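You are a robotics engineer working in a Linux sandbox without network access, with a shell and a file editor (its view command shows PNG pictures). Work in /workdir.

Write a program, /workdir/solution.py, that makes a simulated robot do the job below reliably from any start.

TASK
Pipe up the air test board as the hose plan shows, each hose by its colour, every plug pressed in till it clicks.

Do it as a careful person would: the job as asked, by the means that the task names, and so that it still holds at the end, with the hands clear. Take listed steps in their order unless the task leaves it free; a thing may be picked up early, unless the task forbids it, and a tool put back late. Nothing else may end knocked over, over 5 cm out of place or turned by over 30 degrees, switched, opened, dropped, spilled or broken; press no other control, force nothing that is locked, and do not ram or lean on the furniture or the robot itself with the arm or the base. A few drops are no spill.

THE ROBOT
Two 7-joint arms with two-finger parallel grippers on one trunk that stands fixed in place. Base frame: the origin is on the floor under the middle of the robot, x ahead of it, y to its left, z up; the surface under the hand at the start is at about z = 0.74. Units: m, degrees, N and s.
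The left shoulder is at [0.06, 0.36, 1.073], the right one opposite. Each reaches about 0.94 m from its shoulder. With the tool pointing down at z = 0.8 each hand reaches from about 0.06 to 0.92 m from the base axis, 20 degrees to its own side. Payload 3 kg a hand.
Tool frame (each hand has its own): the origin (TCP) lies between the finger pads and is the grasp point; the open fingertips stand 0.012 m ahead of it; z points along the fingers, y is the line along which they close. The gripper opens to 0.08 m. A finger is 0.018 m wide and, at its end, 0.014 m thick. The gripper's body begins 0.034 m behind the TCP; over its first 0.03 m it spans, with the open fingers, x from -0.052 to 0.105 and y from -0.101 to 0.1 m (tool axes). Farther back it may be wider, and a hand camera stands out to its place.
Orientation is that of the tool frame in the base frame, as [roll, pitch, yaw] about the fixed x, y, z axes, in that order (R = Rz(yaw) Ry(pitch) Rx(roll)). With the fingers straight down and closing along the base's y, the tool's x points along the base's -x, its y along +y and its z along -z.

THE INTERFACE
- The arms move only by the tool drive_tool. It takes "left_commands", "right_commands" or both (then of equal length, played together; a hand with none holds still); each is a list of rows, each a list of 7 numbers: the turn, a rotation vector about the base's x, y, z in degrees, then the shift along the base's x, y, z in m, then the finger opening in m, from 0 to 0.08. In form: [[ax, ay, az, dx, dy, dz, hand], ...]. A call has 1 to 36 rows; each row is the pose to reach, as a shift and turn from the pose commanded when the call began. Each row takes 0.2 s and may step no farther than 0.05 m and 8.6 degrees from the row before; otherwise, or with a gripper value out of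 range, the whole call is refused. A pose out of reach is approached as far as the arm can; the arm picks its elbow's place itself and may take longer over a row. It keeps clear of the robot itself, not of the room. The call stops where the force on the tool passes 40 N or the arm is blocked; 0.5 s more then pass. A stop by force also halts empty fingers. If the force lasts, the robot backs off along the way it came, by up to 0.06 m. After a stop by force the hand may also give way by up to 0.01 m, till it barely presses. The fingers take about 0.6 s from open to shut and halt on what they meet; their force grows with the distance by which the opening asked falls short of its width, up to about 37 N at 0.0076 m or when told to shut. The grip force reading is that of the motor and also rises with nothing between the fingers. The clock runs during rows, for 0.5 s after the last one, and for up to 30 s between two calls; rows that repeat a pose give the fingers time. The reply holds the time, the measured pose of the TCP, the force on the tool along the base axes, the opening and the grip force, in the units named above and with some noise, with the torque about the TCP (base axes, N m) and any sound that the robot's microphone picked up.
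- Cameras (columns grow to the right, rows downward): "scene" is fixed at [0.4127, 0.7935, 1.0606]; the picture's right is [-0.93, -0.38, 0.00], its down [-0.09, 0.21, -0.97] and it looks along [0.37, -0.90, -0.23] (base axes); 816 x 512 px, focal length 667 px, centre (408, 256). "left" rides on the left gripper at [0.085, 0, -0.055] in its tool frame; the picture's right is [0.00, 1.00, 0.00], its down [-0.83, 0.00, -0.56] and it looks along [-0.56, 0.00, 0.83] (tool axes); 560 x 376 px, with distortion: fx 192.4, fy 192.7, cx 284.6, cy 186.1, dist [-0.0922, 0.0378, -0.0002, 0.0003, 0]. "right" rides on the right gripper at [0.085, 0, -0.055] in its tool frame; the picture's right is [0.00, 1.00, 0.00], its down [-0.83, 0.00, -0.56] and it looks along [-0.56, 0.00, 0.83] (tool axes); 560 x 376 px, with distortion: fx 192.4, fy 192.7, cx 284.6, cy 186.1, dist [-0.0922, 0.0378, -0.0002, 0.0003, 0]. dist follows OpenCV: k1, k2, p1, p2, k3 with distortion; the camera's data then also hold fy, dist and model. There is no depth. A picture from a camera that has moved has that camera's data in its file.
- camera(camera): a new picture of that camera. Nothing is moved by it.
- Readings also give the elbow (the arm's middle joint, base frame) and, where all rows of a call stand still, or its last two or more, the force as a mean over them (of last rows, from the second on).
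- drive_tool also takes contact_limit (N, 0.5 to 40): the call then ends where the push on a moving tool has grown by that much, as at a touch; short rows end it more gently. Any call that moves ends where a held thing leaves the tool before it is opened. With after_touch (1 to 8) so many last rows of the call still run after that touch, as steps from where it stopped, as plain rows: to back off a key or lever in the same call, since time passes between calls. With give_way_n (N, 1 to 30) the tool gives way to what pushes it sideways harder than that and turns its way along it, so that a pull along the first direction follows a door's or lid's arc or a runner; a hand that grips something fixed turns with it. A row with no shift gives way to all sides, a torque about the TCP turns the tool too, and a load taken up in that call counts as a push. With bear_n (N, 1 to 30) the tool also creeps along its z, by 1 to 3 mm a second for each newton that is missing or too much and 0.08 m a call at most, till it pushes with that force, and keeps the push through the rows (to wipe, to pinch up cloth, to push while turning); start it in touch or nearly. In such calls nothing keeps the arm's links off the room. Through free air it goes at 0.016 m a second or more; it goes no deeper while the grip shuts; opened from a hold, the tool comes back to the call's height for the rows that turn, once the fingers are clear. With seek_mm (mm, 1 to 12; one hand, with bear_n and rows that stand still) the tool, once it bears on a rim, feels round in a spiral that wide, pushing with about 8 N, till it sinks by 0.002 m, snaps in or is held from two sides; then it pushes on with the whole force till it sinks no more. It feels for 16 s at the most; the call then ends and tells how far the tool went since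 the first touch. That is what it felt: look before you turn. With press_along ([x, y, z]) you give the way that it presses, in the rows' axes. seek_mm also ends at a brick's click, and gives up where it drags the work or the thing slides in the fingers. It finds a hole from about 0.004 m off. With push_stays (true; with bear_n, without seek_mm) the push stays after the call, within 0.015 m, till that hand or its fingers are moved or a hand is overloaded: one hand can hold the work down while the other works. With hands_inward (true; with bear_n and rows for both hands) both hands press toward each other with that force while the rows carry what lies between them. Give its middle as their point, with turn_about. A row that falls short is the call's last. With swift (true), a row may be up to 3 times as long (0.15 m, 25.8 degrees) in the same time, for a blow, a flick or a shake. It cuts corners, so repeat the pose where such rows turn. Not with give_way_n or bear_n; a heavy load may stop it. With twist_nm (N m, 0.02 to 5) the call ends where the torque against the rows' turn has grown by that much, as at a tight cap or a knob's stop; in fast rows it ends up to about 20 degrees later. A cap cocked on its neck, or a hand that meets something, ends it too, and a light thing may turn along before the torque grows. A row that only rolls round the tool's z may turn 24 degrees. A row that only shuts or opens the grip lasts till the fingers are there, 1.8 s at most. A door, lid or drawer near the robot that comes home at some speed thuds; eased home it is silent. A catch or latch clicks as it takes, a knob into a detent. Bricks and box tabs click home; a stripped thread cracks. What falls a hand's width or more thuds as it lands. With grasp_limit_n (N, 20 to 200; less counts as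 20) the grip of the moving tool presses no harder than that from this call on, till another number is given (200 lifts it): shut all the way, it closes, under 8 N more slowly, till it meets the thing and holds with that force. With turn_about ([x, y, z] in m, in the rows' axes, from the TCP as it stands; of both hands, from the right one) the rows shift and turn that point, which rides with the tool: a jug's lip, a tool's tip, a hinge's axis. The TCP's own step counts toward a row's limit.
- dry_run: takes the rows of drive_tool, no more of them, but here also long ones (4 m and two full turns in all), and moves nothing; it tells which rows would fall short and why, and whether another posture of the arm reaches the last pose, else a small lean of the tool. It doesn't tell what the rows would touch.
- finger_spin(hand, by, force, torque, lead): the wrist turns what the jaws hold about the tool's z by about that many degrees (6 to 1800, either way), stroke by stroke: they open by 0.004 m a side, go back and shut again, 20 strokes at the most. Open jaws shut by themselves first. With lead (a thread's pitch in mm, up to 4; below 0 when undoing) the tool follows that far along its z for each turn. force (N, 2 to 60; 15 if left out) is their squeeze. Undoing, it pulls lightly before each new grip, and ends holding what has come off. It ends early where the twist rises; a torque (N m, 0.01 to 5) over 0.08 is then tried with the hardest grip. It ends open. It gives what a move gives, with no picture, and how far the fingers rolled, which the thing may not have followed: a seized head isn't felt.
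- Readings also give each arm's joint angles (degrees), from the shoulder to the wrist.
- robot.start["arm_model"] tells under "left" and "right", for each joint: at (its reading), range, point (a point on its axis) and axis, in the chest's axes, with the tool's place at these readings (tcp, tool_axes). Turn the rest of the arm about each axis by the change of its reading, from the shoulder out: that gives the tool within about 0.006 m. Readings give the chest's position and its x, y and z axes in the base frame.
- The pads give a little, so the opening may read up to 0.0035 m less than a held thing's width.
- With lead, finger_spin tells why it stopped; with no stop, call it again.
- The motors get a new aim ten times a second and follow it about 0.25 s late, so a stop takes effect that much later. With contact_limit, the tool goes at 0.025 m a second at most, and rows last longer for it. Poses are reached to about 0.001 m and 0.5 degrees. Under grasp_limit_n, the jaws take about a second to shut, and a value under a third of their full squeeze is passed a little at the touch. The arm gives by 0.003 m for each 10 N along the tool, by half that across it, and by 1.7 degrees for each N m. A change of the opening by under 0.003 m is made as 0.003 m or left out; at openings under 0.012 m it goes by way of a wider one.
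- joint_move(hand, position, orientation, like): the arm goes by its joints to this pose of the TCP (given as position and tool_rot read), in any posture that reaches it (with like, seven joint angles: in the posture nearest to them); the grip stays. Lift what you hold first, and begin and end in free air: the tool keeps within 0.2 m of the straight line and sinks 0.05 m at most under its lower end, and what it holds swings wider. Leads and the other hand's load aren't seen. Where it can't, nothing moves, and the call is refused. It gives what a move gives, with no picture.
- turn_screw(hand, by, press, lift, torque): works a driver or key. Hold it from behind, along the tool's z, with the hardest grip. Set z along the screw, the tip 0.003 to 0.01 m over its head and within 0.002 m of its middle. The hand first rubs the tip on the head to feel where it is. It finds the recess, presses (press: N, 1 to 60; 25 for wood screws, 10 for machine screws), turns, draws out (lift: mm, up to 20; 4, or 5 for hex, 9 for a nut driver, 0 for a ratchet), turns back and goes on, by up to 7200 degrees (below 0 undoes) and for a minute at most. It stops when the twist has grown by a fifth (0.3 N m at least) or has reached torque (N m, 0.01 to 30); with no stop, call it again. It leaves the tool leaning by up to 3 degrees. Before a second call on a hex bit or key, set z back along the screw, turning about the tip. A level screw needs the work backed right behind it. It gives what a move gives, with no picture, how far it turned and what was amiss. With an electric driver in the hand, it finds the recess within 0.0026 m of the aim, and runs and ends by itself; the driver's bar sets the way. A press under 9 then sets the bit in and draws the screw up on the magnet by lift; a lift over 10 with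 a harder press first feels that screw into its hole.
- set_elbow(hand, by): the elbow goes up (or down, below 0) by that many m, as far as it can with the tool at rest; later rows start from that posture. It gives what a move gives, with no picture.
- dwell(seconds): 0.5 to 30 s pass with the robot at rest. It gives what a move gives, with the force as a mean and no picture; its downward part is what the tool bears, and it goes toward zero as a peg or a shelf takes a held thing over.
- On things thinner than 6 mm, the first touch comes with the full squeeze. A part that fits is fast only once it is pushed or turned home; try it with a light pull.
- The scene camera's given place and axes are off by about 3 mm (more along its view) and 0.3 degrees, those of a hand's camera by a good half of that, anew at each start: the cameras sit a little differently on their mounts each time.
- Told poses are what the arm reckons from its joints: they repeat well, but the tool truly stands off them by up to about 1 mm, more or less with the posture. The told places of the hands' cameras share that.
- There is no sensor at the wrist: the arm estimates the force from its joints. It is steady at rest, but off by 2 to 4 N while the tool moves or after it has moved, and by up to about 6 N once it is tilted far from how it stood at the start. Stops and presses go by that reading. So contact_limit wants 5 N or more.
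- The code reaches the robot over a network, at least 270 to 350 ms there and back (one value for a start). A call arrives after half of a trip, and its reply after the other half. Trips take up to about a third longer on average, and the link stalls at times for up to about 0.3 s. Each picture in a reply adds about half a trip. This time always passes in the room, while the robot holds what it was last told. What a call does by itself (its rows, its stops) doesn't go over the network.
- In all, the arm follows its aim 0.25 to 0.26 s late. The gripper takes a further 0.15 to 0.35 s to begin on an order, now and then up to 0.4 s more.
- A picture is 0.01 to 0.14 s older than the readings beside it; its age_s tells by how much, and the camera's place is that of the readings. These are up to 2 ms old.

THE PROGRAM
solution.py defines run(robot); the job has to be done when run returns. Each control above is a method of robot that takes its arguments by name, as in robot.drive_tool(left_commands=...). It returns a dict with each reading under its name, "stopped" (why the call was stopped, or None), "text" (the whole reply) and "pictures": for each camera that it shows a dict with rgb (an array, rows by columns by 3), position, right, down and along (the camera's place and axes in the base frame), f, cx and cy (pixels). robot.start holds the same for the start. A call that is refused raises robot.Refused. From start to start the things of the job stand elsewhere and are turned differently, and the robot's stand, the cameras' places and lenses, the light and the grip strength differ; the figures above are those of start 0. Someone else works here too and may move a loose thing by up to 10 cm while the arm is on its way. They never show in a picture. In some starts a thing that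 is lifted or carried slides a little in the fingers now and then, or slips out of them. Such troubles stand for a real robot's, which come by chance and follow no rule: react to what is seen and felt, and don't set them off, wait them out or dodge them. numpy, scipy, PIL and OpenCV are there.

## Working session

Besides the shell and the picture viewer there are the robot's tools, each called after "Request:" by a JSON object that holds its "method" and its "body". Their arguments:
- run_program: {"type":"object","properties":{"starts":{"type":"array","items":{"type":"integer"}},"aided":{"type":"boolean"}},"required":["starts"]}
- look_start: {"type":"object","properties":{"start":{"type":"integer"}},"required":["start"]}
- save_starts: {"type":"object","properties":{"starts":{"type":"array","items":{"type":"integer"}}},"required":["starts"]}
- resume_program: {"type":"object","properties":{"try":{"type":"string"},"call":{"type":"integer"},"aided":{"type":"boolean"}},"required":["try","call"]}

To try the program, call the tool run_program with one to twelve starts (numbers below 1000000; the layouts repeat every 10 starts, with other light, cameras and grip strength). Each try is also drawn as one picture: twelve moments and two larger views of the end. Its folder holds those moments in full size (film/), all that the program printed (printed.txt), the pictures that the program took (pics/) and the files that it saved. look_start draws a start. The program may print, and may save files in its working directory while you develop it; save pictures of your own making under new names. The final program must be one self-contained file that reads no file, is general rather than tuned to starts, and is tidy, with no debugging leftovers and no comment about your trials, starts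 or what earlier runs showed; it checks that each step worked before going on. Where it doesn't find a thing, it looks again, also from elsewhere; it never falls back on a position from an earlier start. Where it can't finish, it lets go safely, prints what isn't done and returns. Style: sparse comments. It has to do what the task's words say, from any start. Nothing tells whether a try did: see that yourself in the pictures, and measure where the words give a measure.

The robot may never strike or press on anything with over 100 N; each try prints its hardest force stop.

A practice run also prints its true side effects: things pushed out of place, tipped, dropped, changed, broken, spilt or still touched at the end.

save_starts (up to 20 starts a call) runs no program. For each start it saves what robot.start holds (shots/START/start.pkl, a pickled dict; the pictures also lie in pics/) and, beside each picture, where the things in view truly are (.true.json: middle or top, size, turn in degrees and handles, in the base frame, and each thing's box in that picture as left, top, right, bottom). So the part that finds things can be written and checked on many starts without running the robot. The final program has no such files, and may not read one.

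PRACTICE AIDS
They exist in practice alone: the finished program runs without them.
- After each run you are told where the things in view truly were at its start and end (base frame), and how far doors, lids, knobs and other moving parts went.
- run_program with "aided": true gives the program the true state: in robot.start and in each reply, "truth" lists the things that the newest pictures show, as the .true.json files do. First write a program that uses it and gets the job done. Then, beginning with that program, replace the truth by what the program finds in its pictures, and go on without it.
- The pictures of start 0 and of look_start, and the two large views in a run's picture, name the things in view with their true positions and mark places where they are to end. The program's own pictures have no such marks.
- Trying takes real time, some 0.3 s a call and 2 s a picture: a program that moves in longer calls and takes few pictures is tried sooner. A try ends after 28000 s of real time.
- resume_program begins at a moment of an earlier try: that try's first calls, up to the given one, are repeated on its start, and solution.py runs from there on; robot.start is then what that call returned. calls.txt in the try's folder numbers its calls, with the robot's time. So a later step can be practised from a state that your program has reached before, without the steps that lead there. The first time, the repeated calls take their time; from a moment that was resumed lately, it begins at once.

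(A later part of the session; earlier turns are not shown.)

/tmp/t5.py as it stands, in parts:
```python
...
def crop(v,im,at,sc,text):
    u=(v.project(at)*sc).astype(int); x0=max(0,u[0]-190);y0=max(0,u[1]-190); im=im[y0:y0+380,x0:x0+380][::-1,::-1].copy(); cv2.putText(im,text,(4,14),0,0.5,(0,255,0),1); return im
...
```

```bash
cd /workdir && rm -f v/a.png && timeout 400 python3 dev/ver.py 055; cp v/a.png v/ver055.png; ls runs/055_start200/pics/*.png | tail -100 | xargs -n1 basename | tr '\n' ' '
```

```text
055_start198 SO-0.5 SB-0.5 GO-0.3 PO-0.7 PB+0.1 GB-0.1 1A+0.1 2A+0.1 3A+0.4 1B-0.4 2B-0.5 3B-0.6 AA-0.5 PP+0.0 open -
055_start200 SO-0.8? SB-1.0 GO-2.0? PO-1.1 PB-0.6 GB-2.0? 1A-2.0? 2A-0.6 3A-0.2 1B-2.0? 2B-2.0? 3B+0.7 AA-2.0? PP-2.0? open -
055_start201 SO+0.1 SB-0.5 GO-0.5 PO-0.8 PB-0.4 GB-0.2 1A-0.3 2A-0.6 3A-0.7 1B-0.9 2B-0.8 3B-0.1 AA-0.3 PP-0.6 open -
055_start202 SO+0.3 SB+0.4 GO+0.3 PO+0.4 PB+0.5 GB+0.1 1A+0.7 2A-0.3 3A+1.0 1B+0.1 2B-0.3 3B-0.1 AA+0.6 PP+0.3 open -
055_start203 SO+0.7 SB+0.2 GO-0.6 PO-0.9 PB+0.7 GB-0.4 1A-0.7 2A+0.3 3A+0.6 1B-0.4 2B-0.0 3B-0.1 AA-0.6 PP-0.3 open -
055_start204 SO-1.8 SB-0.3 GO-0.8 PO-1.0 PB-0.1 GB-1.2 1A-0.8 2A-0.5 3A-0.1 1B-1.2 2B-0.9 3B-0.8 AA-0.9 PP-0.6 open -
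055_start205 SO-0.9 SB-0.1 GO-0.6 PO-0.1 PB+0.4 GB-0.4 1A-0.3 2A+0.1 3A+0.0 1B-0.4 2B-0.6 3B-0.2 AA-0.9 PP-0.2 open -
055_start206 SO-0.7 SB-0.3 GO-0.2 PO-0.5 PB-0.3 GB-1.0 1A-1.1 2A-0.3 3A+0.2 1B-0.9 2B-1.0 3B+0.0 AA+0.4 PP-1.2 open -
055_start207 SO+0.4 SB+0.0 GO-0.1 PO-1.2 PB-0.9 GB-0.5 1A+0.2 2A-0.3 3A-0.8 1B-0.6 2B-1.0 3B-0.4 AA-0.2 PP-0.9 open -
055_start208 SO+0.5 SB+0.3 GO+0.1 PO-0.1 PB+0.5 GB+0.2 1A+0.3 2A+0.0 3A+0.6 1B-0.2 2B-0.4 3B+0.3 AA-0.2 PP+0.3 open -
055_start218 SO-1.1 SB-0.5 GO-0.4 PO-0.0 PB-0.3 GB-0.4 1A-1.0 2A-0.2 3A-0.2 1B-0.5 2B-0.9 3B-0.6 AA-0.7 PP-0.5 open -
055_start259 SO-0.3 SB-0.6 GO-0.6 PO-1.1 PB-0.1 GB-0.1 1A-0.6 2A-0.6 3A+0.0 1B-0.8 2B-1.0 3B-0.5 AA-0.9 PP-0.7 open -
290_left.png 291_right.png 296_left.png 297_right.png 303_left.png 304_right.png 307_left.png 314_right.png 316_right.png 318_right.png 325_left.png 326_right.png 332_left.png 333_right.png 339_left.png 340_right.png 342_left.png 343_right.png 349_left.png 350_right.png 357_left.png 359_left.png 361_left.png 363_left.png 365_left.png 368_left.png 370_left.png 372_left.png 383_left.png 385_left.png 387_left.png 390_left.png 392_left.png 394_left.png 410_left.png 411_right.png 415_right.png 421_left.png 423_left.png 425_left.png 428_left.png 430_left.png 432_left.png 443_left.png 445_left.png 447_left.png 450_left.png 452_left.png 454_left.png 464_left.png 466_left.png 468_left.png 471_left.png 474_left.png 476_left.png 492_left.png 494_right.png 497_right.png 502_left.png 504_left.png 506_left.png 509_left.png 511_left.png 513_left.png 524_left.png 526_left.png 528_left.png 531_left.png 533_left.png 535_left.png 545_left.png 547_left.png 549_left.png 552_left.png 554_left.png 556_left.png 573_left.png 574_right.png 577_right.png 583_left.png 585_left.png 587_left.png 590_left.png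 592_left.png 594_left.png 604_left.png 606_left.png 608_left.png 611_left.png 613_left.png 615_left.png 617_left.png 628_left.png 630_left.png 632_left.png 634_left.png 636_left.png 639_left.png 641_left.png 643_left.png 
```

View /workdir/runs/055_start200/film.png

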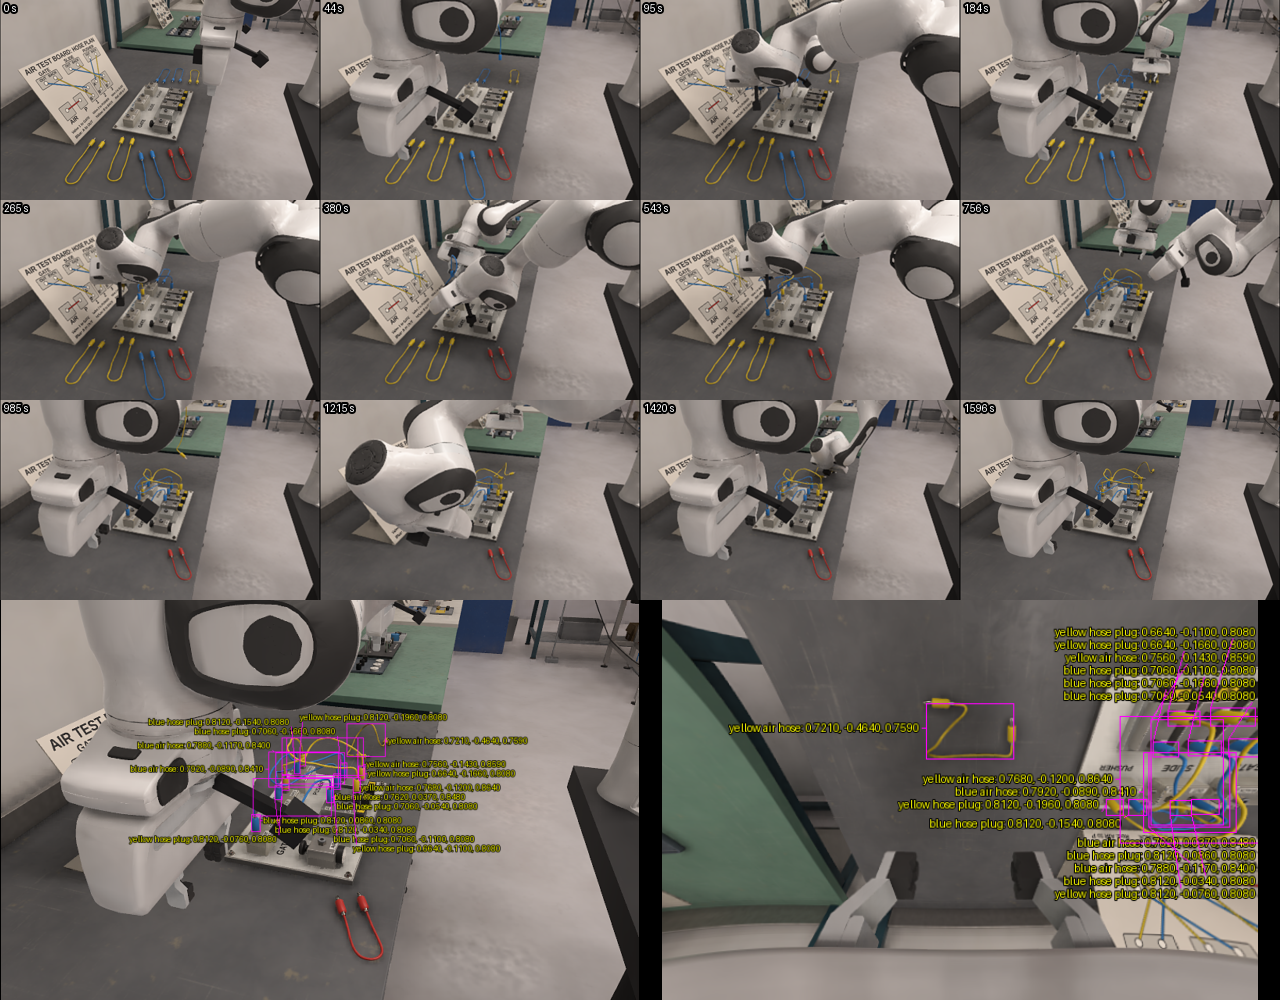

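```bash
cd /workdir && python3 - <<'E'
from PIL import Image, ImageDraw
names=['316_right','318_right','325_left','332_left','339_left','342_left','349_left','350_right','357_left','361_left','365_left','372_left','421_left','425_left','502_left','506_left']
W=Image.new('RGB',(4*420,4*282))
for i,n in enumerate(names):
    im=Image.open(f'runs/055_start200/pics/{n}.png').convert('RGB')
    im=im.crop((100,80,460,322)).resize((420,282),Image.LANCZOS)
    ImageDraw.Draw(im).text((4,4),n,fill=(255,0,255)); W.paste(im,(i%4*420,i//4*282))
W.save('v/b200.png')
E
cat runs/055_start259/printed.txt; cmp solution.py v/final_055.py && cmp solution.py runs/055_start259/solution.py && echo same; grep -n "open(\|pickle\|truth\|import " solution.py; grep -n "#" solution.py | cut -c1-140
```

```text
Trying again: stopped in row 7 
Trying again: stopped in row 7 
Trying again: a plug slipped in the fingers
same
9:import contextlib
10:import functools
11:import itertools
12:import re
13:from collections import Counter, namedtuple
15:import cv2
16:import numpy as np
17:from scipy.optimize import least_squares
18:from scipy.spatial.transform import Rotation
28:# The board's make, in mm from the mouth of port 1 B. The cylinders' ports stand in the order of
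29:# work: from the middle outward, so that slack hoses do not settle on a port that is still to do.
46:# The plug's make, along its axis from the middle: tip, and the barrel's rims with their radii.
49:# Where colour meets metal, by the way to the metal and the rims that may form the edge.
419:        # Unknowns: shift, turn, and how many pixels the blur eats off the outline.
514:        # A wide blob may be two plugs side by side.
961:            # A bent hose points its plug at the hand: turn it away.
1140:            # A hose that springs back stays hooked on the stem: lift clear of it and come down off the middle.
1239:            # The slide's hoses arch against the fingers here, and pull toward the middle of the board.
```

View /workdir/v/b200.png

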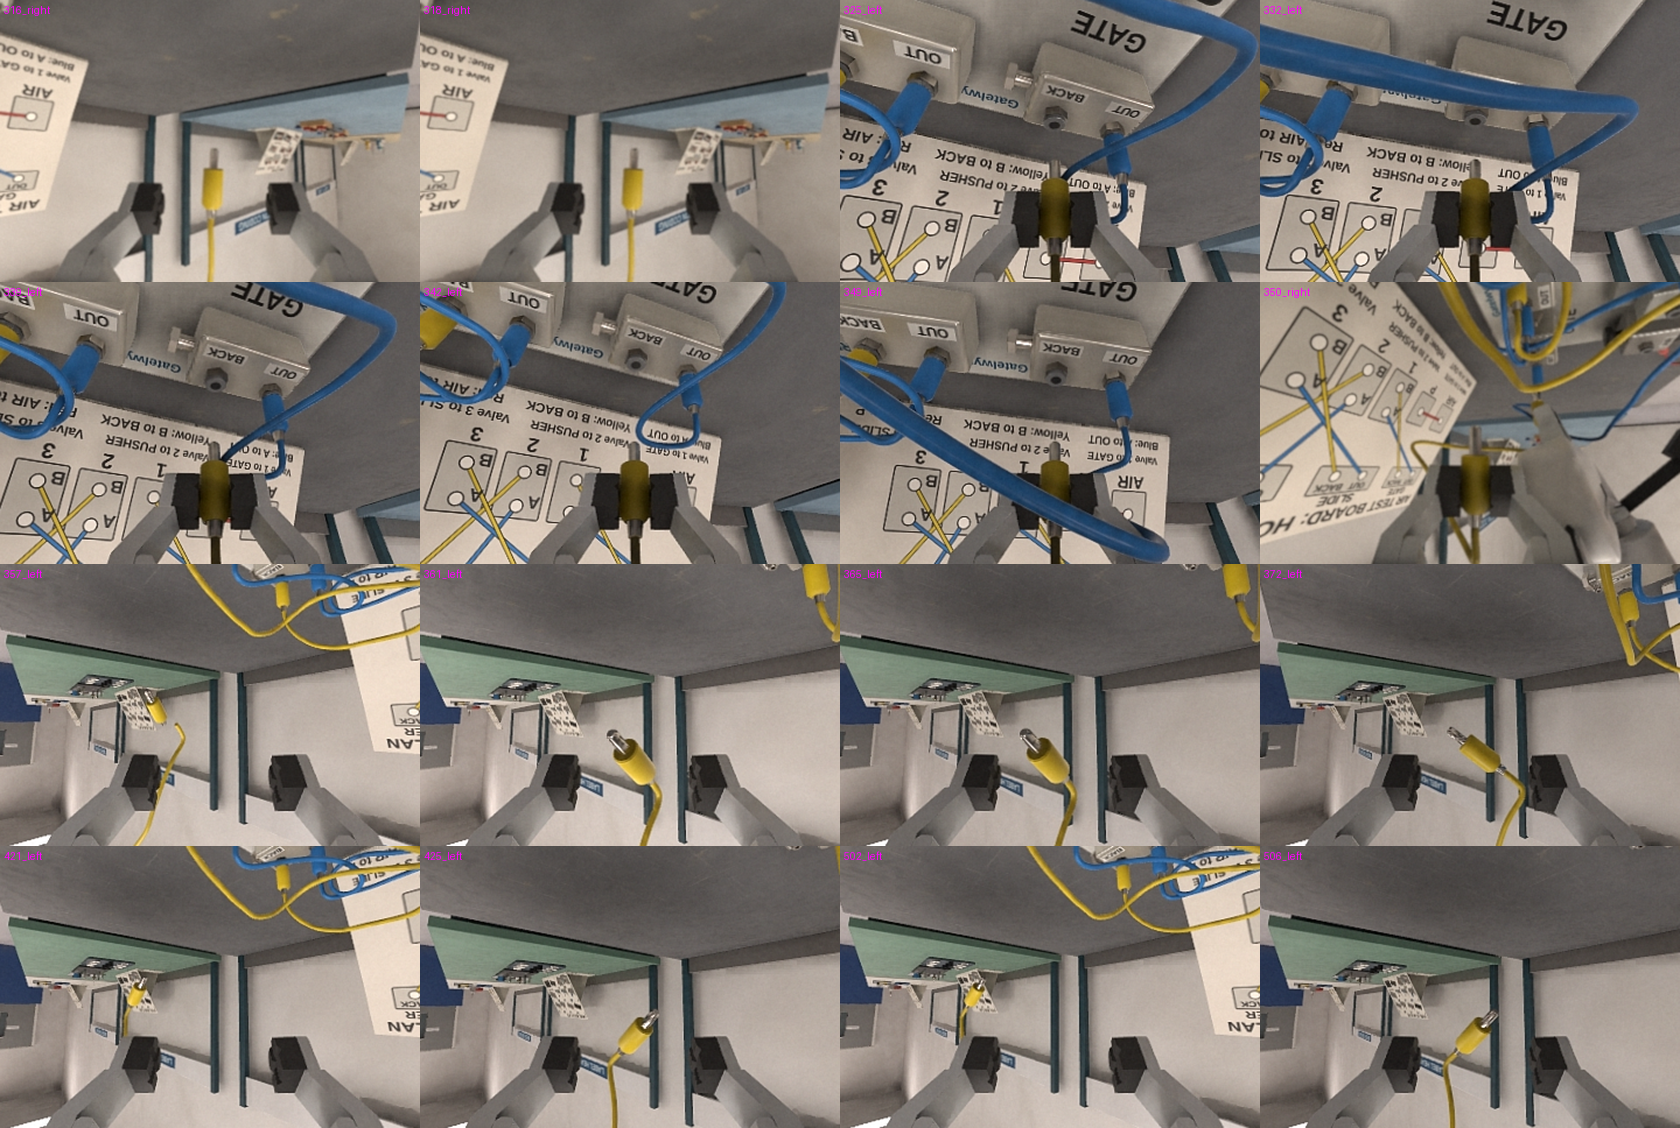

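View /workdir/v/ver055.png

```text
read_image /workdir/v/ver055.png failed: ret.returncode=1, ret.stderr=b'convert: the picture is 4480x1152 pixels; each side may be at most 4096\n'
```

```bash
cd /workdir && python3 - <<'E'
from PIL import Image
import glob
runs=[198,218,201,202,203,204,205,206,207,208,259]
W=Image.new('RGB',(4*480,3*330))
from PIL import ImageDraw
for i,s in enumerate(runs):
    f=sorted(glob.glob(f'runs/055_start{s}/pics/*_left.png'))[-2]
    im=Image.open(f).convert('RGB').crop((130,0,430,206)).resize((480,330),Image.LANCZOS)
    ImageDraw.Draw(im).text((4,4),str(s),fill=(255,0,255)); W.paste(im,(i%4*480,i//4*330))
W.save('v/c055.png')
E
```

```text
(no output)
```

View /workdir/v/c055.png

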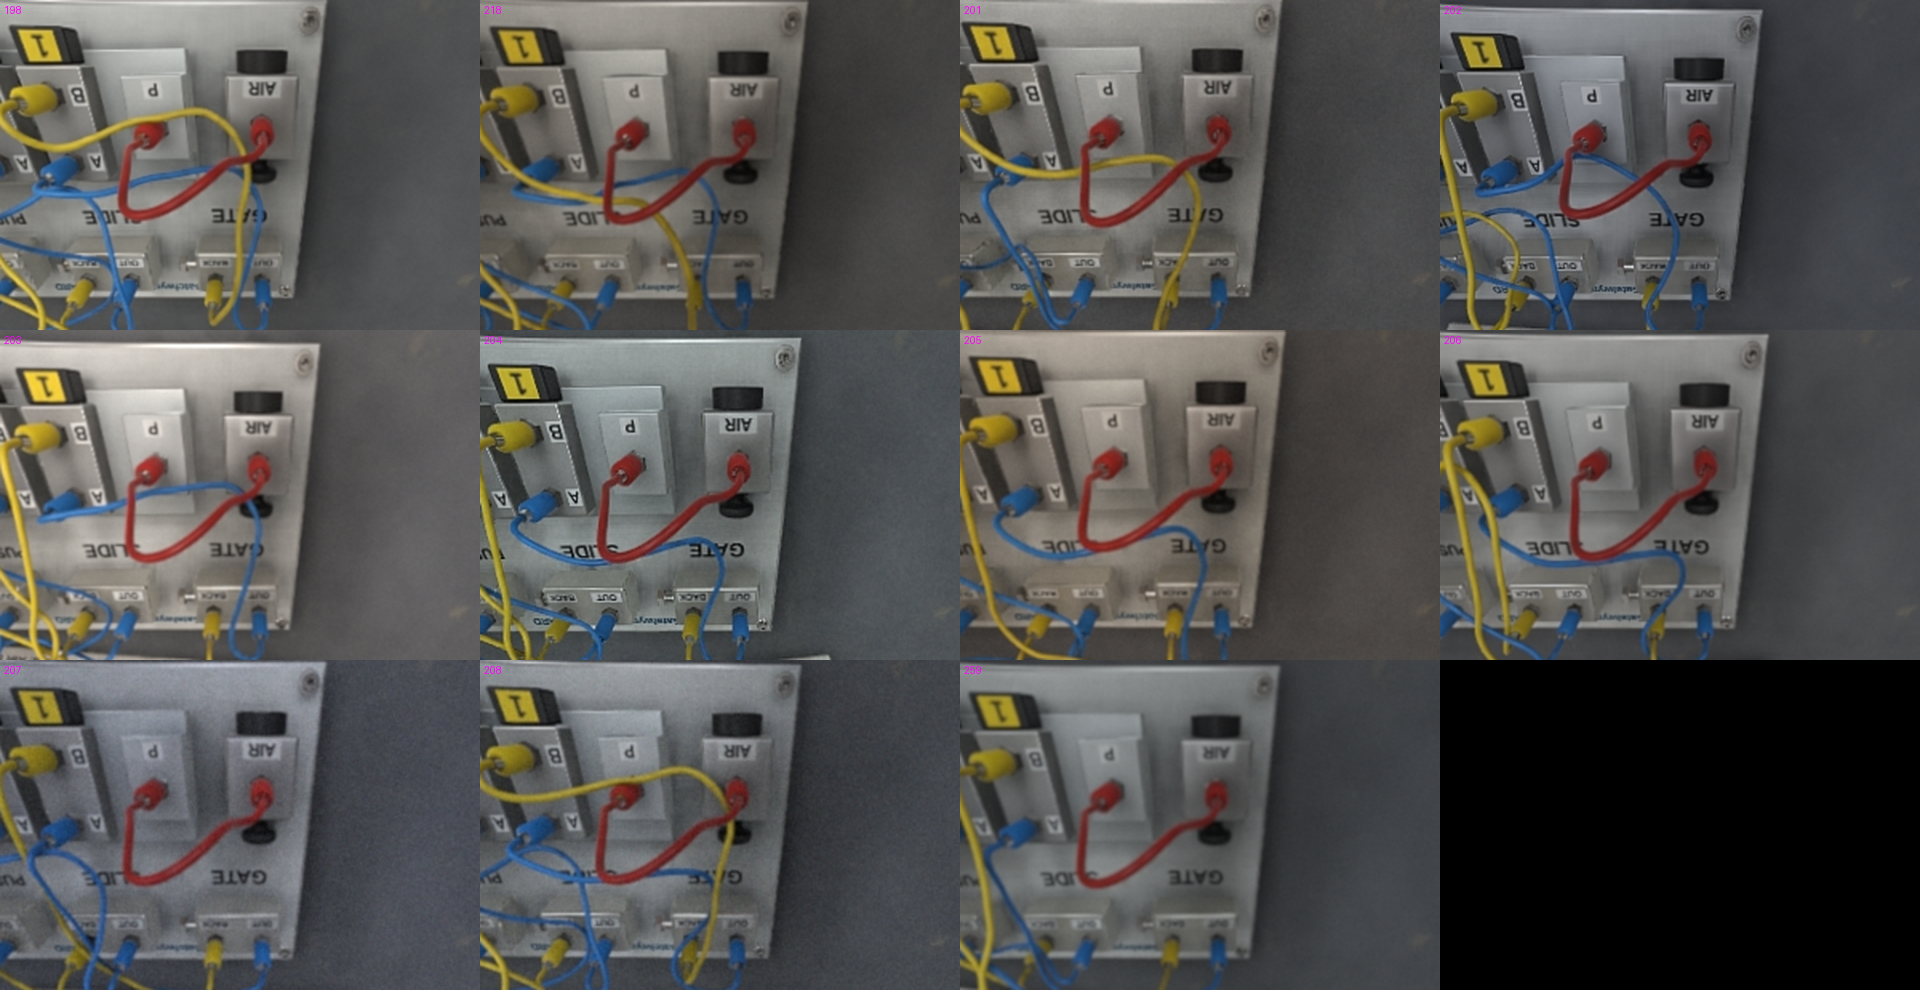

